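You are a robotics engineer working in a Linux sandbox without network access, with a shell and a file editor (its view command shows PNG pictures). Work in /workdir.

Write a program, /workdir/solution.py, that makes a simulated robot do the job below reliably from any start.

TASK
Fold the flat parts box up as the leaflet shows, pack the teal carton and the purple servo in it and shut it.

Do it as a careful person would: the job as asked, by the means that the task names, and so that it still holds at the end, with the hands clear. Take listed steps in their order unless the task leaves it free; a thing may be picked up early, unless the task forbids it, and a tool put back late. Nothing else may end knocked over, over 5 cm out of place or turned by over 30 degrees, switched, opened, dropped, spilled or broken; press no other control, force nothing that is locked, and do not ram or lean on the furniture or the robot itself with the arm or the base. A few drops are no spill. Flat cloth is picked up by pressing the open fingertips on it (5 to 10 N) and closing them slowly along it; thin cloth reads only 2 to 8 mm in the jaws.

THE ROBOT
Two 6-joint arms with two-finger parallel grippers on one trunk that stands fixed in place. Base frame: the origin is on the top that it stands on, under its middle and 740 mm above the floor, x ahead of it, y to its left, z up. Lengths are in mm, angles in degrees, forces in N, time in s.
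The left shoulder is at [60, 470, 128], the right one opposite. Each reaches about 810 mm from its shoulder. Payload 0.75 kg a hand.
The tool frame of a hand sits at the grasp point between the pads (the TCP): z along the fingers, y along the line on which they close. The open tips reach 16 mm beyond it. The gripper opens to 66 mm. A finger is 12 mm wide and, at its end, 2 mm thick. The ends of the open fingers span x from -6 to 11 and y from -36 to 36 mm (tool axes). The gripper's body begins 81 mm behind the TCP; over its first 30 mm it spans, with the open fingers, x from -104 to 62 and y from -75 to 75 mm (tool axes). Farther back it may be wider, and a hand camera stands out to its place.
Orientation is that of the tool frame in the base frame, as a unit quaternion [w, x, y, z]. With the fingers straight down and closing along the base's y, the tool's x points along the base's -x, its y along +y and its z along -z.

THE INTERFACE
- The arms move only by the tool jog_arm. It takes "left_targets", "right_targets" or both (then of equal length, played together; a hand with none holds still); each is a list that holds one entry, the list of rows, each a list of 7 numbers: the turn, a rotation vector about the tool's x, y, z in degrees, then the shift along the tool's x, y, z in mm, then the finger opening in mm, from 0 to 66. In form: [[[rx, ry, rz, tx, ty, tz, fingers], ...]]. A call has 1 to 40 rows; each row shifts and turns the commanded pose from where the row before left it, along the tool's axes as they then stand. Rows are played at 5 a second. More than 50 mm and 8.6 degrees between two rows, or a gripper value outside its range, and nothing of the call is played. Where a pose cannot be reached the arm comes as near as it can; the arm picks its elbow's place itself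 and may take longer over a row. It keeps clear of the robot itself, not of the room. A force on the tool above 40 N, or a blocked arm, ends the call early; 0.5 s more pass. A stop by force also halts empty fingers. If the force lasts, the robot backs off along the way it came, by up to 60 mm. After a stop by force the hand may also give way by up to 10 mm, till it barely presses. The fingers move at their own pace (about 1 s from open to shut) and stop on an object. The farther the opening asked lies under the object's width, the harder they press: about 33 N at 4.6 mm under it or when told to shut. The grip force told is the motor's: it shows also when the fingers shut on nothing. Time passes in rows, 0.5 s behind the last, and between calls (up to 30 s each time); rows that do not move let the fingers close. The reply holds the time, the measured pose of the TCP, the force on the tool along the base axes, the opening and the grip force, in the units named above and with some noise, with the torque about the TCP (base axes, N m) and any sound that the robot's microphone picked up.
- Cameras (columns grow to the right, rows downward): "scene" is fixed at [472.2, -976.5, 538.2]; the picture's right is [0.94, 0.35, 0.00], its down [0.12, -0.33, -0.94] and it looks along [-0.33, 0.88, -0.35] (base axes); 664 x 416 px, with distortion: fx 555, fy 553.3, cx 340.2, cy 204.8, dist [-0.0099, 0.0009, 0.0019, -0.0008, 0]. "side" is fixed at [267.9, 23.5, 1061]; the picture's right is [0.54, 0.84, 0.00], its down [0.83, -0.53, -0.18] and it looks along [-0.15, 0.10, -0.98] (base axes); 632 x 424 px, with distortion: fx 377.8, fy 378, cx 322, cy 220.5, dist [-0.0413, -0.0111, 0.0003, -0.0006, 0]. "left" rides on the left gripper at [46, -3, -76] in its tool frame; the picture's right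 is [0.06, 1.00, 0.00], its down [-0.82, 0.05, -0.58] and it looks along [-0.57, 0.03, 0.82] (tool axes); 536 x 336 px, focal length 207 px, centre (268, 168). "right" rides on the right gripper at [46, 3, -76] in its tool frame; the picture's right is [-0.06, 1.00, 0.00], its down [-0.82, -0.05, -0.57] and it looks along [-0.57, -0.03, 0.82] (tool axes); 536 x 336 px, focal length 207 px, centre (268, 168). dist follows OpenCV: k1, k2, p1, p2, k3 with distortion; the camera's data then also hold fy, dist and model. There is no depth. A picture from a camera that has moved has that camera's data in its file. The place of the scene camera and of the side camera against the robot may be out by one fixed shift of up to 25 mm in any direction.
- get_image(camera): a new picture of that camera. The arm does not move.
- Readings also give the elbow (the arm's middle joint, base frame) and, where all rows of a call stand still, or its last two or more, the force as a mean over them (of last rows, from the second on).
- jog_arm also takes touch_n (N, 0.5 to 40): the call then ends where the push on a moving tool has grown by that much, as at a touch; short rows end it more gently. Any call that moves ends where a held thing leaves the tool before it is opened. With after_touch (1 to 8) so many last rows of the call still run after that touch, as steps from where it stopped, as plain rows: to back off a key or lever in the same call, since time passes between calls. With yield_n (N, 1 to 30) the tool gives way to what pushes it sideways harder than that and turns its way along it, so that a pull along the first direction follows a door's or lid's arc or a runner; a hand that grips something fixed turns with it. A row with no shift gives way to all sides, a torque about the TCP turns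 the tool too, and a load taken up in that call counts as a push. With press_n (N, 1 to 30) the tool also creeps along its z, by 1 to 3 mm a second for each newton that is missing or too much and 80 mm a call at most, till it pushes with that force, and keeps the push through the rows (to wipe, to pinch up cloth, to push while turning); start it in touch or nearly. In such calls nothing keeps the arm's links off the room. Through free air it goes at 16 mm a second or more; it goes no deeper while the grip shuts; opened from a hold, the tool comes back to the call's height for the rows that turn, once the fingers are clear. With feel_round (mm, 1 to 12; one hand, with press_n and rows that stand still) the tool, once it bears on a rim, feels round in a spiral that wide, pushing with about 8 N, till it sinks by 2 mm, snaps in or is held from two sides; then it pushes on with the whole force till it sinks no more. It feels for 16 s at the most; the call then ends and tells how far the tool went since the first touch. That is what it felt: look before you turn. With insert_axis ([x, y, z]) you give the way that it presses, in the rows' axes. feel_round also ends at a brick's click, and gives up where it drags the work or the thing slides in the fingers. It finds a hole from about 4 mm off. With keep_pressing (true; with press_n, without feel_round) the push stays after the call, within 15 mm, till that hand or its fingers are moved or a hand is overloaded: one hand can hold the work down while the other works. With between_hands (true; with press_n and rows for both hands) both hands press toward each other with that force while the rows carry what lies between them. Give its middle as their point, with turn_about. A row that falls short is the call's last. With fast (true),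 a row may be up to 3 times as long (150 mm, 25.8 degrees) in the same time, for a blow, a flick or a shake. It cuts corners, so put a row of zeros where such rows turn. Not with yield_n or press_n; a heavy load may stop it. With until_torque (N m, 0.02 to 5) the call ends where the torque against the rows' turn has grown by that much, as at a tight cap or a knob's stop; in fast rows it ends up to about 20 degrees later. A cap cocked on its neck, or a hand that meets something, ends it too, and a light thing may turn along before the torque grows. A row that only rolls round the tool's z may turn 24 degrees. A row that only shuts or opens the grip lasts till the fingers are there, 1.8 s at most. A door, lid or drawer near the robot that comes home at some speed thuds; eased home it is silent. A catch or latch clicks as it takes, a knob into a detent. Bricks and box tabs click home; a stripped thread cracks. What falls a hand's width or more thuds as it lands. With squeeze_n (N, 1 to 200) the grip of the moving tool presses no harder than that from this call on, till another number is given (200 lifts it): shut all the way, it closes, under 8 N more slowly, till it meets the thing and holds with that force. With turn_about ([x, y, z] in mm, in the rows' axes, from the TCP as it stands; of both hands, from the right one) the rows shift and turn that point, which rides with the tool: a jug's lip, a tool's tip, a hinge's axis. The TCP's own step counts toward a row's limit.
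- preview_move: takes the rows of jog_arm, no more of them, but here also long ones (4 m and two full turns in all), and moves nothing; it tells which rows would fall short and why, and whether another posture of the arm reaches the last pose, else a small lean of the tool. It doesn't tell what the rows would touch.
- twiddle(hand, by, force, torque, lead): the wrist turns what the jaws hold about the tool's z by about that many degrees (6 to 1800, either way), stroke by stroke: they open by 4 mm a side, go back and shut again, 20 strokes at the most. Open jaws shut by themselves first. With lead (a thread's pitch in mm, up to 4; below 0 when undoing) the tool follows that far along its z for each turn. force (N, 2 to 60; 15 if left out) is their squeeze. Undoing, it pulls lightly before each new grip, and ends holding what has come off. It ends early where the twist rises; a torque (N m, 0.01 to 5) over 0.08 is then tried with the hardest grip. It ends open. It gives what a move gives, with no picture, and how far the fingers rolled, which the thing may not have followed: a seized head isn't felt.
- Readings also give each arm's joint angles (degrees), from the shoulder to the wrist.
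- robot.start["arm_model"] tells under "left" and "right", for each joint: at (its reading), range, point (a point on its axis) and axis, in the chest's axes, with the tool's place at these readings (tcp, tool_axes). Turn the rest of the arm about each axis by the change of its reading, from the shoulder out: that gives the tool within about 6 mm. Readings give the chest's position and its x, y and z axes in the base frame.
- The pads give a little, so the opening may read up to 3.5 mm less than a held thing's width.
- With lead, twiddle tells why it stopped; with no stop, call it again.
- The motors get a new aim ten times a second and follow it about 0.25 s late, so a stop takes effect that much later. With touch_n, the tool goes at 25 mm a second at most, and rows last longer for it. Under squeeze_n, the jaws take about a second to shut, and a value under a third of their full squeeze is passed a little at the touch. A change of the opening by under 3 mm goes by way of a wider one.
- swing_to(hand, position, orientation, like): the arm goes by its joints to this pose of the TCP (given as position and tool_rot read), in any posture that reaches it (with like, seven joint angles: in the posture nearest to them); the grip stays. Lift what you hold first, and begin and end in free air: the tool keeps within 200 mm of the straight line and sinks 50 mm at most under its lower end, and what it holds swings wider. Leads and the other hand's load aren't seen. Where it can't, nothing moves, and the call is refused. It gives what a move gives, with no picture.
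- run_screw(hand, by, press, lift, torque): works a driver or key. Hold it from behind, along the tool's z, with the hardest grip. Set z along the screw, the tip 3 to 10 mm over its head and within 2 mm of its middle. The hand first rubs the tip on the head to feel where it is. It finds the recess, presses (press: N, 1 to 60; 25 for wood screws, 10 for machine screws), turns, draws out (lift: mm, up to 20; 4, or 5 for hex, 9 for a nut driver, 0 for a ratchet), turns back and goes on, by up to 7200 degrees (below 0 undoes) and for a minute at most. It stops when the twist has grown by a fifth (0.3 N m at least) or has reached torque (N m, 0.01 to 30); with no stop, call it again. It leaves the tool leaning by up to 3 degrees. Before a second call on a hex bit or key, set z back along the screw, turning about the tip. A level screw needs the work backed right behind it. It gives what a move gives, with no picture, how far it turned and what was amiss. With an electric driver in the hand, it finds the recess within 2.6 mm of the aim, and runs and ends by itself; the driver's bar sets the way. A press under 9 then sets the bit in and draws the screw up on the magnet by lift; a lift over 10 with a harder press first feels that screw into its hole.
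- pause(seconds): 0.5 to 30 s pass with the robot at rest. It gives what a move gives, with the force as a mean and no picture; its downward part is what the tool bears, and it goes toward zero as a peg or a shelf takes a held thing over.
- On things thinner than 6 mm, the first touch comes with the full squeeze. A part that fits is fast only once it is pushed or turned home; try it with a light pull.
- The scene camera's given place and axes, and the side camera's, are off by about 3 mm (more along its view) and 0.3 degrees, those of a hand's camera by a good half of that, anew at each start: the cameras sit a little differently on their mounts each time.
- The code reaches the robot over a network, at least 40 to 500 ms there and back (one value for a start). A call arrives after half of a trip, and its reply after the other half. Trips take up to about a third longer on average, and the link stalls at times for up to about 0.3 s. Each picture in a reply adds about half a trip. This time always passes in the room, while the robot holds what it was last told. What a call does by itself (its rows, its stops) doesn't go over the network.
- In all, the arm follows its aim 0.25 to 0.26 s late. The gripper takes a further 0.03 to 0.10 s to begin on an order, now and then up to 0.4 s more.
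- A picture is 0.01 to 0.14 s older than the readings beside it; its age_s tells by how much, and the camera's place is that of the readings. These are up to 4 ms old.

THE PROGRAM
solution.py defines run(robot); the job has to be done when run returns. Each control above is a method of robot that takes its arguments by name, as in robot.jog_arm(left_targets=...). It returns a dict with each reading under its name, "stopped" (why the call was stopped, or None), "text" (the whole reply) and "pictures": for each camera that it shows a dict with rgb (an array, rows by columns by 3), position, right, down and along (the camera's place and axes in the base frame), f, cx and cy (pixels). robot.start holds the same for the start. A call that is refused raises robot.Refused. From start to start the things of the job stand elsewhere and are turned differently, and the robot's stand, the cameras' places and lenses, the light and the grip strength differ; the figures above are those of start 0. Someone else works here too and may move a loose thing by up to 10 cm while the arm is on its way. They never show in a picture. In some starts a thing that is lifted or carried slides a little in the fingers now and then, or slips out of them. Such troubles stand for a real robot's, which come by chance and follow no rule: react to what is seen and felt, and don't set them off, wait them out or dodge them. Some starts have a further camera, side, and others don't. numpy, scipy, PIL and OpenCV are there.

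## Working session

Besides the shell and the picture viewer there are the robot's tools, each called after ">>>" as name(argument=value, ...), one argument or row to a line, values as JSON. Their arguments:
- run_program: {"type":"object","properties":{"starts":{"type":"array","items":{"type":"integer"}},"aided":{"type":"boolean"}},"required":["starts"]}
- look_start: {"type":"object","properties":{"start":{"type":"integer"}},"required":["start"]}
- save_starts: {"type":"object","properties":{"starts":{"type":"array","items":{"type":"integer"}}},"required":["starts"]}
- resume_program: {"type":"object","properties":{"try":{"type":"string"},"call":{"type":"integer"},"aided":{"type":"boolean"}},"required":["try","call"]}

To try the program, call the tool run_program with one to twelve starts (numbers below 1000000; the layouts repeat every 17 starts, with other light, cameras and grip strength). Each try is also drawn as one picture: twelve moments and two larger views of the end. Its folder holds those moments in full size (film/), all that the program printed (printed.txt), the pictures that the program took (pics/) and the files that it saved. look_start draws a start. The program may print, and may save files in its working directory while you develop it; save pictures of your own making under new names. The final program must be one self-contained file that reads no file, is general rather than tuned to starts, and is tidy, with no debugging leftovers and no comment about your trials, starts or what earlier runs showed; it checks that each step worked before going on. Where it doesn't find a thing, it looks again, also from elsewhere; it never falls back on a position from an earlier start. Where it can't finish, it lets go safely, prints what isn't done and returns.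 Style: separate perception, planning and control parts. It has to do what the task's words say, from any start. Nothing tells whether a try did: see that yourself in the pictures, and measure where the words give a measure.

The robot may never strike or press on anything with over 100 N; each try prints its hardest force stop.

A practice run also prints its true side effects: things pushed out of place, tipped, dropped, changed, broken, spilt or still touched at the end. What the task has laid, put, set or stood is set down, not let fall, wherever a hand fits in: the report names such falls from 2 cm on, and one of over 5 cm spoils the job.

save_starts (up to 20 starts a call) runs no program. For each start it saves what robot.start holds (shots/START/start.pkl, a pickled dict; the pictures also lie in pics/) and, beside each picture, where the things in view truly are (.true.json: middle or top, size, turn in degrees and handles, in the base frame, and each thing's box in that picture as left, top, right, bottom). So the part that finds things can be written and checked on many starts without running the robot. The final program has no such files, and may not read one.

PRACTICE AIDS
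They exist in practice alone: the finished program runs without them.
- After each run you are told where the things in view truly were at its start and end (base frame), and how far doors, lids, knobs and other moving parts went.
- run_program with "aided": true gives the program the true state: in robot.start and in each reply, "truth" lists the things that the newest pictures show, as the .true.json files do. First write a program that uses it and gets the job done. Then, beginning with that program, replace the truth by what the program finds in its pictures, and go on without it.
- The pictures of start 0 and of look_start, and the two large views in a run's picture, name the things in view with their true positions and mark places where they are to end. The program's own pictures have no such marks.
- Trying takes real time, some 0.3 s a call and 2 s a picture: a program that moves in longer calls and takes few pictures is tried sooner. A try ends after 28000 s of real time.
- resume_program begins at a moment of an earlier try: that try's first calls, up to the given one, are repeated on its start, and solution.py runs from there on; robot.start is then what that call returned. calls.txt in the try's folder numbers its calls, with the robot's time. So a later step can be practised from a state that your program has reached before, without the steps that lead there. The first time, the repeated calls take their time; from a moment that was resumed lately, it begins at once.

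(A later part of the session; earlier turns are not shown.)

```bash
cd /workdir; ls; wc -l src/*.py dev/*; cat src/a_geometry.py src/b_model.py
```

```text
dev
pics
runs
shots
solution.py
src
start0
tmp
     80 src/a_geometry.py
    107 src/b_model.py
    356 src/c_tracker.py
     94 src/m_control.py
    213 src/p_plan.py
      3 dev/L
      0 dev/__pycache__
     11 dev/cam.py
    111 dev/dl.py
     79 dev/fit0.py
     97 dev/hook.py
     17 dev/kin.py
     29 dev/lib.py
     14 dev/mont.py
     39 dev/ops.py
      8 dev/ov.py
     43 dev/reg0.py
     12 dev/reg1.py
     10 dev/scan.py
     12 dev/t1.py
   1335 total
"""Fold the flat parts box, pack the teal carton and the purple servo, and shut the lid.

Parts: geometry, box model, perception, control, planning.
Lengths are in mm, angles in degrees, forces in N.
"""
from collections import namedtuple

import cv2
import numpy as np
from scipy.ndimage import gaussian_filter1d, minimum_filter1d
from scipy.spatial.transform import Rotation

# ======================================================================================
# Geometry
# ======================================================================================

X, Y, Z = np.eye(3)
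HANDS = ("left", "right")
TIP = 15.5  # from the TCP to the fingertips
OPEN = 66.0


class Unfinished(Exception):
    """A step of the job cannot be done."""


def vec(*values):
    return np.array(values, float)


def norm(v):
    return float(np.linalg.norm(v))


def unit(v):
    return np.asarray(v, float) / np.linalg.norm(v)


def sin(degrees):
    return np.sin(np.radians(degrees))


def cos(degrees):
    return np.cos(np.radians(degrees))


def wrap(degrees, period=360.0):
    return (degrees + period / 2) % period - period / 2


def turn(rotation_vector):
    """The rotation matrix of a rotation vector in degrees."""
    return cv2.Rodrigues(np.radians(np.asarray(rotation_vector, float)))[0]


def rotation_vector(matrix):
    return Rotation.from_matrix(matrix).as_rotvec(degrees=True)


class Frame(namedtuple("Frame", "axes origin")):
    """A rigid placement; calling it maps points from inside it to outside."""

    def __call__(self, points):
        return np.asarray(points, float) @ self.axes.T + self.origin

    def inside(self, points):
        return (np.asarray(points, float) - self.origin) @ self.axes

    def carry(self, inner):
        return Frame(self.axes @ inner.axes, self(inner.origin))

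    def relative(self, outer):
        return Frame(self.axes.T @ outer.axes, self.inside(outer.origin))


def tool_frame(reading, hand):
    w, x, y, z = reading[hand + "_tool_rot"]
    return Frame(Rotation.from_quat([x, y, z, w]).as_matrix(), vec(*reading[hand + "_position"]))


# ======================================================================================
# Box model
#
# Box frame: origin on the table under the middle of the floor, X to the right side,
# Y towards the lid, Z up. Outlines are those of the flat blank.
# ======================================================================================

BOARD = 3.0
SIDE_X, WALL_Y, EAR_Y = 91.5, 81.5, 78.2
WALL = 58.5
SIDE_EDGE, INNER_EDGE = 150.0, 202.0
LID_Y, FLAP_Y, WING_X = 139.5, 292.3, 86.0

# The outline starts and ends on the hinge; `cut` lists which of its edges are free.
Panel = namedtuple("Panel", "parent outward hinge outline cut")


def build_panels():
    def across(parent, sign, near, far, widths, cut):
        a, b = widths
        outline = [(-a, sign * near), (-b, sign * far), (b, sign * far), (a, sign * near)]
        return Panel(parent, sign * Y, near, outline, cut)

    panels = {"floor": across(None, 1, -WALL_Y, WALL_Y, (SIDE_X, SIDE_X), ())}
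    for s in (-1, 1):
        side = [(SIDE_X, -EAR_Y), (SIDE_EDGE, -EAR_Y), (SIDE_EDGE, EAR_Y), (SIDE_X, EAR_Y)]
        panels["side", s] = Panel("floor", s * X, SIDE_X, [(s * x, y) for x, y in side], (1,))
        for t in (-1, 1):
            ear = [(93.5, EAR_Y), (93.5, 137), (138, 137), (148.5, 117), (148.5, EAR_Y)]
            outline = [(s * x, t * y) for x, y in ear]
            panels["ear", s, t] = Panel(("side", s), t * Y, EAR_Y, outline, range(4))
    panels["front"] = across("floor", -1, WALL_Y, 140, (SIDE_X, SIDE_X), (0, 2))
    panels["top"] = across("front", -1, 140, 146.6, (88, 88), ())
    panels["inner"] = across("top", -1, 146.6, INNER_EDGE, (88, 86), range(3))
    panels["back"] = across("floor", 1, WALL_Y, LID_Y, (SIDE_X, SIDE_X), (0, 2))
    panels["lid"] = across("back", 1, LID_Y, FLAP_Y, (WING_X, WING_X), ())
    panels["flap"] = across("lid", 1, FLAP_Y, 341, (82, 71), range(3))
    for s in (-1, 1):
        wing = [(WING_X, 144), (104, 152), (123, 174), (136, 200), (136, 266), (WING_X, 284)]
        panels["wing", s] = Panel("lid", s * X, WING_X, [(s * x, y) for x, y in wing], range(5))
    return panels


PANELS = build_panels()
NAMES = list(PANELS)


def panel_frames(angles):
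    """Where each panel lies in the box frame, for a list of fold angles in NAMES order."""
    frames = {}
    for (name, panel), angle in zip(PANELS.items(), angles):
        pivot = panel.outward * panel.hinge + Z * BOARD / 2
        axes = turn(angle * vec(panel.outward[1], -panel.outward[0], 0))
        fold = Frame(axes, pivot - axes @ pivot)
        frames[name] = frames[panel.parent].carry(fold) if panel.parent else fold
    return frames


def family(name):
    """The indices of a panel and of all that hang on it."""
    members = [NAMES.index(name)]
    for child, panel in PANELS.items():
        if panel.parent == name:
            members += family(child)
    return members


def build_edges(spacing=12.0):
    """Short pieces of all creases and cut edges: middle, span, outward, panel, is-crease."""
    pieces = []
    for index, panel in enumerate(PANELS.values()):
        corners = np.array([(x, y, BOARD / 2) for x, y in panel.outline])
        lines = [(corners[i], corners[i + 1], False) for i in panel.cut]
        if panel.parent:
            lines.append((corners[-1], corners[0], True))
        for a, b, crease in lines:
            count = max(1, round(norm(b - a) / spacing))
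            outward = unit(np.cross(b - a, Z))
            outward *= np.sign(outward @ (a - corners.mean(0)))
            for i in range(count):
                pieces.append((a + (b - a) * (i + 0.5) / count, (b - a) / count, outward,
                               index, crease))
    columns = [np.array(column) for column in zip(*pieces)]
    return namedtuple("Edges", "middle span outward panel crease")(*columns)


EDGES = build_edges()


def hidden_by_panels(points, eye, frames):
    """Which points (box frame) lie behind some panel, seen from the eye."""
    hidden = np.zeros(len(points), bool)
    for name, panel in PANELS.items():
        start, ends = frames[name].inside(eye), frames[name].inside(points)
        height, heights = start[2] - BOARD / 2, ends[:, 2] - BOARD / 2
        behind = heights * np.sign(height) < -BOARD / 2 - 1
        if not behind.any():
            continue
        share = height / (height - heights[behind])
        hits = start[:2] + share[:, None] * (ends[behind, :2] - start[:2])
        corners = np.array(panel.outline)
        sides, offsets = np.roll(corners, -1, 0) - corners, hits[:, None] - corners
        cross = sides[:, 0] * offsets[..., 1] - sides[:, 1] * offsets[..., 0]
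        hidden[behind] |= (cross > 0).all(1) | (cross < 0).all(1)
    return hidden

wc: dev/__pycache__: Is a directory
```

```bash
cd /workdir; cat src/m_control.py src/p_plan.py
```

```text
# ======================================================================================
# Control
# ======================================================================================

# A true tool frame in the base frame and a finger opening; None keeps the one before.
Pose = namedtuple("Pose", "frame opening", defaults=(None, None))
STILL = Pose()


class Arms:
    """Moves the hands to true poses, allowing for the errors that the tracker has seen."""

    def __init__(self, robot, tracker, reading):
        self.robot, self.tracker, self.reading = robot, tracker, reading
        self.aim = {hand: tool_frame(reading, hand) for hand in HANDS}
        self.asked = {hand: OPEN for hand in HANDS}
        self.last_shot = dict(self.aim)
        self.mount_errors = {hand: [] for hand in HANDS}

    def tool(self, hand):
        return self.tracker.true_tool(hand, tool_frame(self.reading, hand))

    def goal(self, hand):
        return self.tracker.true_tool(hand, self.aim[hand])

    def opening(self, hand):
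        return self.reading[hand + "_gripper_width"]

    def force(self, hand):
        return vec(*self.reading[hand + "_ft_force"])

    def rows(self, hand, poses, step, turn_step):
        """Rows that lead through the poses, and the aim and opening at their end."""
        here, opening, rows = self.aim[hand], self.asked[hand], []
        for pose in poses:
            there = here if pose.frame is None else self.tracker.read_tool(hand, pose.frame)
            wanted = opening if pose.opening is None else float(np.clip(pose.opening, 0, OPEN))
            shift, twist = there.origin - here.origin, rotation_vector(here.axes.T @ there.axes)
            count = int(max(1, np.ceil(norm(shift) / step), np.ceil(norm(twist) / turn_step)))
            for i in range(count):
                axes = here.axes @ turn(twist * i / count)
                rows.append([*map(float, twist / count), *map(float, shift @ axes / count), wanted])
            here, opening = there, wanted
        return rows, here, opening

    def move(self, hand, poses, step=40.0, turn_step=8.0, free=False, **options):
        """Play the poses; tells whether the hand was neither stopped nor held short."""
        rows, aim, self.asked[hand] = self.rows(hand, poses, step, turn_step)
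        for first in range(0, len(rows), 40):
            self.reading = self.robot.jog_arm(**{hand + "_targets": [rows[first:first + 40]]},
                                              **options)
            if self.reading["stopped"] or "out of reach" in self.reading["text"]:
                self.aim[hand] = tool_frame(self.reading, hand)
                return False
        lag = tool_frame(self.reading, hand).origin - aim.origin
        if "press_n" in options:
            axis = aim.axes @ options["insert_axis"]
            aim = Frame(aim.axes, aim.origin + axis * (lag @ axis + 4))
        elif free:
            aim = Frame(aim.axes, aim.origin + 0.4 * lag)
        self.aim[hand] = aim
        return True

    def settle(self, hand, pose, tolerance=2.5):
        """Go to a pose in free air and take out what the soft joints leave of the way."""
        done = self.move(hand, [pose], step=25)
        for _ in range(2):
            lag = self.tool(hand).origin - pose.frame.origin
            if not done or norm(lag) < tolerance:
                break
            self.aim[hand] = Frame(self.aim[hand].axes, self.aim[hand].origin + 0.8 * lag)
            done = self.move(hand, [pose])
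        return done

    def press(self, hand, newtons, poses, direction=-Z, **options):
        axis = self.goal(hand).axes.T @ unit(direction)
        return self.move(hand, poses, press_n=newtons, insert_axis=list(map(float, axis)), **options)

    def shifted(self, hand, shift, opening=None):
        goal = self.goal(hand)
        return Pose(Frame(goal.axes, goal.origin + shift), opening)

    def wait(self, seconds):
        self.reading = self.robot.pause(seconds=seconds)

    def shot(self, hand):
        now, before = tool_frame(self.reading, hand), self.last_shot[hand]
        self.tracker.loosen_hand(hand, norm(now.origin - before.origin),
                                 norm(rotation_vector(now.axes.T @ before.axes)))
        self.last_shot[hand] = now
        picture = self.robot.get_image(camera=hand)["pictures"][hand]
        return Shot(hand, picture, self.reading, self.mount_errors[hand])


# ======================================================================================
# Planning
# ======================================================================================


class Job:
    """The steps of the job. The near hand is on the lid's side of the box, the far hand
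    on the side of the front wall."""

    def __init__(self, robot, reading):
        self.tracker = Tracker()
        self.arms = Arms(robot, self.tracker, reading)
        self.near, self.far = HANDS
        self.lane = 1.0  # the sign of y on the near hand's half of the table

    # ---- poses in the box frame

    def axes(self, hand, lean_x=0.0, lean_y=0.0, roll=0.0):
        """Tool axes whose body leans towards +X and +Y; unrolled, it closes along X."""
        home = 1 if hand == self.near else -1
        upright = np.column_stack([home * Y, home * X, -Z])
        return turn([-lean_y, lean_x, 0]) @ turn(roll * Z) @ upright

    def at(self, tip, axes, opening, towards=None, frame=None):
        """The pose that has the fingertips at a point of the box frame: their middle, or
        the one finger that lies in the direction `towards`."""
        finger = 0 if towards is None else np.sign(axes[:, 1] @ towards)
        tool = Frame(axes, np.asarray(tip, float) - axes @ vec(0, finger * opening / 2, TIP))
        return Pose((frame or self.tracker.box()).carry(tool), opening)

    def tip(self, hand, towards=None):
        tool = self.tracker.box().relative(self.arms.tool(hand))
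        finger = 0 if towards is None else np.sign(tool.axes[:, 1] @ towards)
        return tool(vec(0, finger * self.arms.opening(hand) / 2, TIP))

    # ---- common moves

    def look(self, hand):
        shot = self.arms.shot(hand)
        return self.tracker.correct(shot)

    def travel(self, hand, pose, height=130.0):
        """Up, across and down to a pose."""
        here, there = self.arms.goal(hand), pose.frame
        height = max(height, there.origin[2])
        path = []
        if here.origin[2] < height - 5:
            path.append(Pose(Frame(here.axes, vec(*here.origin[:2], height))))
        path.append(Pose(Frame(there.axes, vec(*there.origin[:2], height)), pose.opening))
        return self.arms.move(hand, path + [pose, STILL], step=48, free=True)

    def lift(self, hand, height=130.0, opening=None):
        rise = max(0.0, height - self.arms.goal(hand).origin[2])
        self.arms.move(hand, [self.arms.shifted(hand, Z * min(rise, 20)),
                              self.arms.shifted(hand, Z * rise, opening)], step=25, free=True)

    def park(self, hand):
        """Back to the hand's own end of the box, out of the other's way."""
        home = 1 if hand == self.near else -1
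        self.travel(hand, self.at((0, 150 if home > 0 else -230, 150), self.axes(hand, 0, home * 10), OPEN))

    def hold(self, hand, x, y, lean_x=0.0, lean_y=0.0, opening=0.0, newtons=15):
        """Press the blank to the table and keep it so."""
        axes = self.axes(hand, lean_x, lean_y)
        self.travel(hand, self.at((x, y, 70), axes, OPEN))
        self.look(hand)
        self.arms.move(hand, [self.at((x, y, 50), axes, opening), self.at((x, y, 16), axes, opening)], step=20)
        self.arms.press(hand, newtons, [STILL] * 9, keep_pressing=True)
        self.tracker.loosen_box(6, 1.5)

    def slide_box(self, hand, goal, yaw, spot, lean_y=0.0):
        """Drag the box over the table under two open fingertips."""
        axes = self.axes(hand, 0, lean_y)
        for attempt in range(4):
            self.travel(hand, self.at((*spot, 100), axes, OPEN), height=100)
            self.look(hand)
            box = self.tracker.box()
            swing = wrap(yaw - self.tracker.state[5])
            if norm(box.origin[:2] - goal) < 8 and abs(swing) < 3:
                return
            self.arms.settle(hand, self.at((*spot, 12), axes, OPEN), tolerance=4)
            start = self.arms.goal(hand)
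            target = Frame(turn((yaw + np.clip(2 * swing, -6, 6)) * Z), vec(*goal, 0)).carry(box.relative(start))
            shift = target.origin - start.origin
            target = Frame(target.axes, target.origin + shift * min(1.0, 9 / max(norm(shift), 1)))
            self.arms.press(hand, 8, [STILL] * 5 + [Pose(target)], step=8, turn_step=2)
            self.arms.aim[hand] = Frame(self.arms.aim[hand].axes, tool_frame(self.arms.reading, hand).origin)
            self.tracker.place_box(*goal, yaw - swing * 0.3, 8, 2 + abs(swing) * 0.3)
            self.lift(hand, 100)

    # ---- folding

    def measure(self, hand, name, views):
        """Look from here, then from other places, until a doubted fold's angle is clear."""
        self.look(hand)
        for view in views:
            if name not in self.tracker.votes:
                break
            self.travel(hand, view(), height=100)
            self.look(hand)
        self.tracker.expect(name, self.tracker.angle(name), 2)
        return self.tracker.angle(name)

    def view(self, hand, x, y, z=100, lean_x=0.0, lean_y=0.0):
        return lambda: self.at((x, y, z), self.axes(hand, lean_x, lean_y), OPEN)

    def pick_up_edge(self, hand, beside, inward, height=25):
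        """Give a flat panel a first bend: a fingertip on the table bears against its edge
        and rises slowly, so that the pad takes it along. Tells how high it got."""
        arms, inward = self.arms, self.tracker.box().axes @ inward
        arms.settle(hand, beside)
        arms.press(hand, 4, [STILL] * 8)
        table, away = arms.tool(hand).origin[2], arms.shifted(hand, Z * 30 - inward * 2)
        arms.move(hand, [arms.shifted(hand, Z * 2), arms.shifted(hand, inward * 32 + Z * 2), STILL], step=4)
        reached = 0.0
        for _ in range(20):
            arms.move(hand, [arms.shifted(hand, inward * 0.7 + Z * 3)], step=1.6)
            if (arms.goal(hand).origin - arms.tool(hand).origin) @ inward < 5:
                break
            reached = arms.tool(hand).origin[2] - table
            if reached > height:
                arms.wait(1)
                break
        arms.move(hand, [away, STILL], step=15, free=True)
        self.tracker.loosen_box(7, 2)
        return reached

    def fold_side(self, s):
        hand, name, y = self.near, ("side", s), -35

        def finger(x, z, lean=7, opening=OPEN):
            return self.at((s * x, y, z), self.axes(hand, s * lean), opening, s * X)

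        def on_side(angle, lean, opening):
            return finger(SIDE_X + 44 * cos(angle) + 1.5 * sin(angle), 1.5 + 44 * sin(angle), lean, opening)

        waiting = self.view(hand, s * 110, 50)
        for _ in range(4):
            self.travel(hand, waiting(), height=100)
            self.travel(hand, finger(SIDE_EDGE + 6, 30), height=100)
            self.look(hand)
            for _ in range(5):
                if self.tracker.angle(name) >= 5:
                    break
                reached = self.pick_up_edge(hand, finger(SIDE_EDGE + 6, 7), -s * X)
                self.tracker.expect(name, max(0.0, 0.6 * reached - 7), 2)
                self.look(hand)
            self.arms.move(hand, [finger(SIDE_EDGE + 6, 1), finger(137, 3, 12), finger(130, 16, 16),
                                  finger(120, 28, 20), finger(109, 37, 20)], step=4, turn_step=2)
            self.tracker.loosen_box(4, 1)
            self.tracker.doubt(name, -2, 100, 70)
            self.look(hand)
            self.arms.move(hand, [on_side(90, 20, 48), on_side(105, 25, 34), on_side(120, 25, 24),
                                  on_side(134, 25, 20), on_side(149, 25, 20)] + [STILL] * 20, step=8)
            self.arms.move(hand, [on_side(110, 25, 20), on_side(80, 25, 24), finger(125, 55, 20, 40),
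                                  finger(150, 100, 15), STILL], step=20)
            self.tracker.loosen_box(3, 1)
            self.tracker.doubt(name, -2, 100, 80)
            angle = self.measure(hand, name, [self.view(hand, s * 130, 50), self.view(hand, s * 20, 50)])
            self.travel(hand, waiting(), height=100)
            if angle > 72:
                return
        raise Unfinished("a side could not be folded up")

    def fold_ear(self, s, t):
        """One fingertip swings the ear round. It works low, so that the side stays up."""
        hand, name, peak = self.near, ("ear", s, t), 152

        def finger(angle, z=19, radius=46):
            gap = 1.5 + 6 * abs(sin(angle)) + 4 * max(0, -cos(angle))
            x = 95 - radius * sin(angle) + gap * cos(angle)
            y = EAR_Y + radius * cos(angle) + gap * sin(angle)
            axes = self.axes(hand, s * max(16 * cos(angle), -4), -4 * t * cos(angle))
            return self.at((s * x, t * y, z), axes, 36, s * X)

        for attempt in range(4):
            start = self.tracker.angle(name) - 24
            self.travel(hand, Pose(finger(start, 85).frame, OPEN), height=90)
            self.look(hand)
            self.arms.move(hand, [finger(start, 80), STILL, finger(start, 16), STILL], step=20)
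            self.arms.move(hand, [finger(a) for a in np.arange(start, peak, 10)] + [finger(peak)]
                           + [STILL] * 18, step=10)
            self.dev(hand)
            self.arms.move(hand, [finger(a) for a in (130, 110, 90, 70)]
                           + [finger(70, 70), Pose(finger(70, 100).frame, OPEN), STILL], step=20)
            self.tracker.loosen_box(3, 1)
            self.tracker.doubt(name, -2, 120, 85)
            angle = self.measure(hand, name, [self.view(hand, s * 40, t * 78 + 20), self.view(hand, s * 90, t * 78 - 30)])
            if angle > 80:
                return
            peak += min(8, 88 - angle)
        raise Unfinished("an ear could not be turned in")

    def prepare(self):
        self.slide_box(self.near, vec(145, self.lane * 195), 90 - self.lane * 90, (0, 40))

    def fold_sides(self):
        self.park(self.near)
        self.hold(self.far, 4, -68, lean_y=-28, opening=46, newtons=25)
        for s in (-1, 1):
            self.fold_side(s)

    def fold_back_ears(self):
        for s in (-1, 1):
            self.fold_ear(s, 1)

    def fold_front_ears(self):
        self.park(self.near)
        self.lift(self.far)
        self.tracker.loosen_box(10, 2)
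        self.hold(self.far, 0, -175, lean_y=-28, opening=OPEN, newtons=15)
        for s in (-1, 1):
            self.fold_ear(s, -1)
```

```bash
cd /workdir; cat src/c_tracker.py
```

```text
# ======================================================================================
# Perception
# ======================================================================================


CORNER = (8.0, 33.5)  # tool x and y of the fingertip corner that the hand camera sees


class Shot:
    """One picture of a hand camera, with the readings that belong to it."""

    def __init__(self, hand, picture, reading, mount_errors):
        self.hand = hand
        self.rgb = np.ascontiguousarray(picture["rgb"])
        self.focal, self.centre = picture["f"], vec(picture["cx"], picture["cy"])
        self.tool = tool_frame(reading, hand)
        axes = np.column_stack([picture[key] for key in ("right", "down", "along")])
        self.mount = self.tool.relative(Frame(axes, vec(*picture["position"])))
        error = self.mount_error(reading[hand + "_gripper_width"])
        if error is not None:
            mount_errors.append(error)
        if mount_errors:
            self.mount = Frame(self.mount.axes, self.mount.origin + np.median(mount_errors, 0))
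        logs = np.log(self.rgb.astype(np.float32) + 8)
        self.free = self.clear_of_fingers(reading[hand + "_gripper_width"])
        red, blue = self.rgb[..., 0].astype(float), self.rgb[..., 2]
        dark = (red < 75) & (red < 1.5 * blue + 10)
        robot = cv2.dilate(cv2.morphologyEx(dark.astype(np.uint8), cv2.MORPH_OPEN,
                                            np.ones((7, 7))), np.ones((3, 3)))
        warm = (red > 1.15 * blue + 5) & self.free
        # Channels: brightness, greyness, usable, card-coloured.
        self.layers = np.dstack([logs[..., 1], logs[..., 2] - logs[..., 1],
                                 self.free & (robot == 0), warm]).astype(np.float32)

    def project(self, points):
        """Pixels of points given in the camera's frame."""
        return points[..., :2] / np.maximum(points[..., 2:], 1.0) * self.focal + self.centre

    def mount_error(self, opening):
        """How far the camera sits from its given place, told by the open fingers' corners."""
        if opening < OPEN - 1.5:
            return None
        rows, sums = [], []
        for side in (-1, 1):
            corner = vec(CORNER[0], side * CORNER[1], TIP)
            left, top = np.rint(self.project(self.mount.inside(corner))).astype(int) - 18
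            patch = cv2.resize(self.rgb[top:top + 36, left:left + 36, 0], None, fx=4, fy=4)
            finger, ground = np.percentile(patch, [10, 70])
            if np.percentile(patch[:12], 5) < 0.75 * ground or ground < 2 * finger:
                return None
            down, across = np.nonzero(patch < (finger + ground) / 2)
            apex = np.argmin(down + 0.7 * side * across)
            pixel = vec(left + (across[apex] + 0.5) / 4, top + (down[apex] + 0.5) / 4)
            ray = self.mount.axes @ unit([*((pixel - self.centre) / self.focal), 1])
            rows.append(np.eye(3) - np.outer(ray, ray))
            sums.append(rows[-1] @ (corner - self.mount.origin))
        error = np.linalg.lstsq(np.vstack(rows), np.concatenate(sums), rcond=None)[0]
        fits = norm(np.vstack(rows) @ error - np.concatenate(sums)) < 1.0
        return error if fits and norm(error) < 9 else None

    def clear_of_fingers(self, opening):
        mask = np.ones(self.rgb.shape[:2], np.uint8)
        outline = [(8, -1, 17), (8, 5, 17), (17, 32, -35), (17, 150, -35), (-20, 150, -68),
                   (-20, -1, -68), (-8, -1, 17)]
        for side in (-1, 1):
            corners = np.array(outline, float) + [0, opening / 2, 0]
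            pixels = self.project(self.mount.inside(corners * [1, side, 1]))
            cv2.fillPoly(mask, [np.rint(pixels).astype(np.int32)], 0)
        return mask > 0

    def sample(self, image, pixels):
        grid = np.clip(pixels - 0.5, -99, 999).astype(np.float32).reshape(len(pixels), -1, 2)
        values = cv2.remap(image, grid, None, cv2.INTER_LINEAR)
        return values.reshape(pixels.shape[:-1] + image.shape[2:])


Match = namedtuple("Match", "pieces pixels normals scale offsets strength usable")


class Tracker:
    """Kalman filter over the box's pose, its fold angles and each hand's pose error.

    It is corrected by matching the model's creases and cut edges to a picture.
    """

    BOX = np.arange(6)  # x, y, z, pitch, roll, yaw
    ERROR = {"left": np.arange(6, 12), "right": np.arange(12, 18)}
    FOLDS = 18

    def __init__(self):
        self.state = np.zeros(self.FOLDS + len(NAMES))
        spread = [0.05] * 6 + [6, 6, 6, 2.5, 2.5, 3] * 2 + [0.05] * len(NAMES)
        self.covariance = np.diag(np.square(spread))
        self.votes, self.margins = {}, {}
        self.random = np.random.default_rng(0)

    # ---- what is believed

    def box(self, state=None):
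        x, y, z, pitch, roll, yaw = (self.state if state is None else state)[self.BOX]
        return Frame(turn(yaw * Z) @ turn([pitch, roll, 0]), vec(x, y, z))

    def angle(self, name):
        return self.state[self.FOLDS + NAMES.index(name)]

    def panel(self, name):
        """The frame that maps flat-blank coordinates of a panel into the box frame."""
        return panel_frames(self.state[self.FOLDS:])[name]

    def true_tool(self, hand, read, state=None):
        error = (self.state if state is None else state)[self.ERROR[hand]]
        return Frame(turn(error[3:]) @ read.axes, read.origin + error[:3])

    def read_tool(self, hand, true):
        error = self.state[self.ERROR[hand]]
        return Frame(turn(error[3:]).T @ true.axes, true.origin - error[:3])

    def camera(self, shot, state=None):
        return self.true_tool(shot.hand, shot.tool, state).carry(shot.mount)

    # ---- what the robot's own actions change

    def assume(self, index, value, spread):
        self.state[index] = value
        self.covariance[index, :] = self.covariance[:, index] = 0
        self.covariance[index, index] = np.square(spread)

    def folds_of(self, name):
        """The state's entries for a fold; the two creases of the wall's top go together."""
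        return [self.FOLDS + NAMES.index(each) for each in (("top", "inner") if name == "top" else [name])]

    def expect(self, name, angle, spread):
        self.assume(self.folds_of(name), angle, spread)
        self.votes.pop(name, None)

    def doubt(self, name, low, high, likely):
        """A fold has been worked on: its angle is open until the pictures agree on one."""
        angles = np.arange(low, high + 0.1, 1.5)
        self.expect(name, likely, 0.05)
        self.votes[name] = (angles, -np.abs(angles - likely) / 60)

    def place_box(self, x, y, yaw, spread, yaw_spread):
        self.assume([0, 1, 5], (x, y, yaw), (spread, spread, yaw_spread))

    def loosen(self, index, spread):
        self.covariance[index, index] += np.square(spread)

    def loosen_box(self, spread, yaw_spread):
        self.loosen([0, 1, 5], (spread, spread, yaw_spread))

    def loosen_hand(self, hand, shift, turned):
        """A hand's error wanders about zero as the hand moves."""
        index, usual = self.ERROR[hand], np.repeat([7.0, 2.8], 3)
        change = np.repeat([2 + 0.008 * shift + 0.02 * turned, 0.5 + 0.012 * turned], 3)
        kept = np.sqrt(1 - np.minimum(change / usual, 0.9) ** 2)
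        self.state[index] *= kept
        self.covariance[index, :] *= kept[:, None]
        self.covariance[:, index] *= kept
        self.loosen(index, usual * np.sqrt(1 - kept ** 2))

    # ---- matching

    def lines(self, shot, state, pieces):
        """The chosen edge pieces in the box frame, and the camera there."""
        frames = panel_frames(state[self.FOLDS:])
        camera = self.box(state).relative(self.camera(shot, state))
        panel = EDGES.panel[pieces]
        axes = np.array([frame.axes for frame in frames.values()])[panel]
        origins = np.array([frame.origin for frame in frames.values()])[panel]
        middle, span, outward = (np.einsum("nij,nj->ni", axes, column[pieces])
                                 for column in EDGES[:3])
        middle += origins
        sight, face = camera.origin - middle, axes[:, :, 2]
        on_face = EDGES.crease[pieces] | ((sight * outward).sum(1) < 0)
        middle += face * (np.sign((sight * face).sum(1)) * on_face * BOARD / 2)[:, None]
        return middle, span, outward, camera, frames

    def match(self, shot, state, pieces, reach):
        """How much the picture looks like each piece, at offsets across it (in pixels)."""
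        middle, span, outward, camera, frames = self.lines(shot, state, pieces)
        pixels = shot.project(camera.inside(middle))
        along = shot.project(camera.inside(middle + span / 2)) - shot.project(
            camera.inside(middle - span / 2))
        length = np.linalg.norm(along, axis=1)
        normals = along[:, ::-1] * [1, -1] / (length[:, None] + 1e-9)
        gain = ((shot.project(camera.inside(middle + outward)) - pixels) * normals).sum(1)
        normals *= np.where(gain < 0, -1, 1)[:, None]
        depth = camera.inside(middle)[:, 2]
        size = vec(*shot.rgb.shape[1::-1])
        keep = (depth > 30) & (length > 2) & (np.abs(pixels - size / 2) < size / 2 + reach).all(1)
        keep[keep] = ~hidden_by_panels(middle[keep], camera.origin, frames)
        if not keep.any():
            return None
        pieces, pixels, normals, along = pieces[keep], pixels[keep], normals[keep], along[keep]
        scale = shot.focal / depth[keep]

        offsets = np.arange(-reach - 7, reach + 7.1, 0.5)
        taps = np.linspace(-0.45, 0.45, 7)
        values = shot.sample(shot.layers, pixels[:, None, None]
                             + normals[:, None, None] * offsets[:, None, None]
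                             + along[:, None, None] * taps[:, None])
        usable = minimum_filter1d(values[..., 2].min(2), 11, axis=1) > 0.5
        light, grey, _, warm = np.moveaxis(values.mean(2), -1, 0)

        def derivative(profile, width, order):
            centred = profile - profile.mean(1, keepdims=True)
            return gaussian_filter1d(centred, 2 * width, 1, order, truncate=5) * (2 * width) ** order

        thin, wide = derivative(light, 1.1, 2), derivative(light, 2.2, 2)
        step = np.abs(derivative(light, 1.2, 1))
        close = (scale > 1.2)[:, None]
        groove = np.where(close, wide, derivative(light, 1.4, 2)) - 0.35 * step
        lying = ((middle[keep, 2] < 5) & (np.abs(outward[keep, 2]) < 0.2))[:, None]
        folded = (np.abs(state[self.FOLDS + EDGES.panel[pieces]]) > 20)[:, None]
        crease = np.where(folded, np.maximum(groove / 0.025, step / 0.05), groove / 0.012)
        flat_cut = np.maximum(-derivative(grey, 1.2, 1) / 0.015, (thin - 0.35 * step) / 0.04)
        raised_cut = np.maximum(np.where(close, wide, thin) / 0.06, step / 0.09)
        strength = np.where(EDGES.crease[pieces, None], crease,
                            np.where(lying, flat_cut, raised_cut))
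        on_card = np.maximum(np.roll(warm, 8, 1), np.roll(warm, -8, 1)) > 0.5
        strength = np.tanh(strength).clip(0) * on_card * usable
        return Match(pieces, pixels, normals, scale, offsets, strength, usable)

    def jacobian(self, shot, state, found, index):
        def across(trial):
            middle, _, _, camera, _ = self.lines(shot, trial, found.pieces)
            return (shot.project(camera.inside(middle)) * found.normals).sum(1)

        here, steps = across(state), np.eye(len(state))[index] * 0.01
        return np.column_stack([(across(state + step) - here) / 0.01 for step in steps]).clip(-40, 40)

    def search_pose(self, shot, state, pieces):
        """Cross-entropy search over the box's and the hand's pose, coarse to fine."""
        index = np.r_[self.BOX, self.ERROR[shot.hand]]
        prior = self.covariance[np.ix_(index, index)]
        information = np.linalg.inv(prior)
        state = state.copy()
        for reach, share in ((32, 1.5), (20, 0.4), (10, 0.08), (5, 0.01)):
            found = self.match(shot, state, pieces, reach)
            if found is None:
                break
            jacobian = self.jacobian(shot, state, found, index)
            expected = np.median(np.sqrt(((jacobian @ prior) * jacobian).sum(1) * share))
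            mean, spread = np.zeros(len(index)), prior * share
            rows = np.arange(len(jacobian))
            evidence = found.strength - 0.15 * found.usable
            for k in range(7):
                width = max(0.5, min(expected / 3, reach / 7) * 0.75 ** k)
                smooth = gaussian_filter1d(evidence, 2 * width, 1) * np.sqrt(width + 0.5)
                trials = mean + self.random.standard_normal((1200, len(index))) @ np.linalg.cholesky(spread).T
                trials[0] = mean
                columns = np.rint((trials @ jacobian.T - found.offsets[0]) * 2).astype(int)
                away = trials + (state - self.state)[index]
                scores = smooth[rows, columns.clip(0, len(found.offsets) - 1)].sum(1)
                scores -= 0.25 * ((away @ information) * away).sum(1)
                best = trials[np.argsort(-scores)[:60]]
                mean, spread = best.mean(0), np.cov(best.T) * 1.3 + prior * 1e-5
            state[index] += mean
        return state

    @staticmethod
    def peaks(found, slack=0.0):
        """For each piece: the offset and strength of its best match nearby, and if it shows."""
        tolerance = (1.0 + 1.2 * found.scale + slack)[:, None]
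        weighted = found.strength * np.exp(-0.5 * (found.offsets / tolerance) ** 2)
        columns = weighted.argmax(1)
        return found.offsets[columns], weighted.max(1), found.usable[:, len(found.offsets) // 2]

    def evidence(self, shot, state, pieces, known=None):
        """Points for the pieces that show and against those that should. Pieces that fall
        on a line which the `known` ones already explain count for nothing."""
        found = self.match(shot, state, pieces, 4)
        if found is None:
            return 0.0, 0
        _, strength, shows = self.peaks(found)
        if known is not None:
            gap = found.pixels[:, None] - known.pixels
            shows = shows & ~((np.abs((gap * known.normals).sum(2)) < 2 + known.scale)
                              & (np.linalg.norm(gap, axis=2) < 9 * known.scale)
                              & (np.abs(found.normals @ known.normals.T) > 0.95)).any(1)
        return float((strength - 0.42)[shows].sum()), int(shows.sum())

    def pieces_of(self, names):
        """Which pieces move when these panels turn."""
        moving = np.zeros(len(EDGES.panel), bool)
        for name in names:
            members = family(name)
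            moving |= np.isin(EDGES.panel, members) & ~(EDGES.crease & (EDGES.panel == members[0]))
        return moving

    def fold_evidence(self, shot, name, angles):
        """How well a panel's edges match the picture at each of these fold angles."""
        open_children = [other for other in self.votes if NAMES.index(other) in family(name)[1:]]
        pieces = np.flatnonzero(self.pieces_of([name]) & ~self.pieces_of(open_children))
        known = self.match(shot, self.state, np.flatnonzero(~self.pieces_of(self.votes)), 4)
        trial, scores = self.state.copy(), []
        for angle in angles:
            trial[self.folds_of(name)] = angle
            scores.append(self.evidence(shot, trial, pieces, known)[0])
        return np.array(scores)

    def vote(self, shot):
        """Add a picture's say on the doubted folds, and close those that it makes clear."""
        for name in [name for name in NAMES if name in self.votes]:
            angles, votes = self.votes[name]
            votes += self.fold_evidence(shot, name, angles)
            best = angles[np.argmax(gaussian_filter1d(votes, 1.0))]
            self.state[self.folds_of(name)] = best
            rival = votes[np.abs(angles - best) > 10].max(initial=0.0)
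            self.margins[name] = votes.max() - max(rival, 0.0)
            if self.margins[name] > 4:
                self.expect(name, best, 2)

    def refine(self, shot, state, pieces):
        """Iterated Kalman correction from the pieces that match; the filter stays as it is."""
        covariance = self.covariance
        index = np.r_[self.BOX, self.ERROR[shot.hand], self.FOLDS + 1:len(state)]
        for slack in (1.0, 0.0):
            found = self.match(shot, state, pieces, 6)
            if found is None:
                break
            offsets, strength, _ = self.peaks(found, slack)
            good = strength > 0.35
            if good.sum() < 6:
                break
            jacobian = np.zeros((good.sum(), len(state)))
            jacobian[:, index] = self.jacobian(shot, state, found, index)[good]
            noise = np.diag(((0.8 + 1.2 * found.scale[good]) / strength[good]) ** 2)
            cross = self.covariance @ jacobian.T
            gain = np.linalg.solve(jacobian @ cross + noise, cross.T).T
            state = self.state + gain @ (offsets[good] + jacobian @ (state - self.state))
            covariance = self.covariance - gain @ cross.T
        return state, (covariance + covariance.T) / 2

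    def fit(self, shot):
        """The best explanation of a picture: its score, pieces in view, state and covariance."""
        pieces = np.flatnonzero(~self.pieces_of(self.votes))
        state, covariance = self.refine(shot, self.search_pose(shot, self.state, pieces), pieces)
        return (*self.evidence(shot, state, pieces), state, covariance)

    def correct(self, shot):
        """Take in a picture; tells whether the box was recognised in it."""
        best, before = None, self.covariance.copy()
        for spread in (1.0, 6.0, 18.0):
            self.loosen_box(spread, spread / 5)
            result = self.fit(shot)
            best = result if best is None or result[0] > best[0] + 2 else best
            if best[0] > 0.25 * best[1] and best[1] >= 20:
                break
        score, count, state, covariance = best
        self.quality, self.covariance = (score, count), before
        if count < 15 or score < 0.12 * count:
            return False
        self.state, self.covariance = state, covariance
        self.vote(shot)
        return True
```

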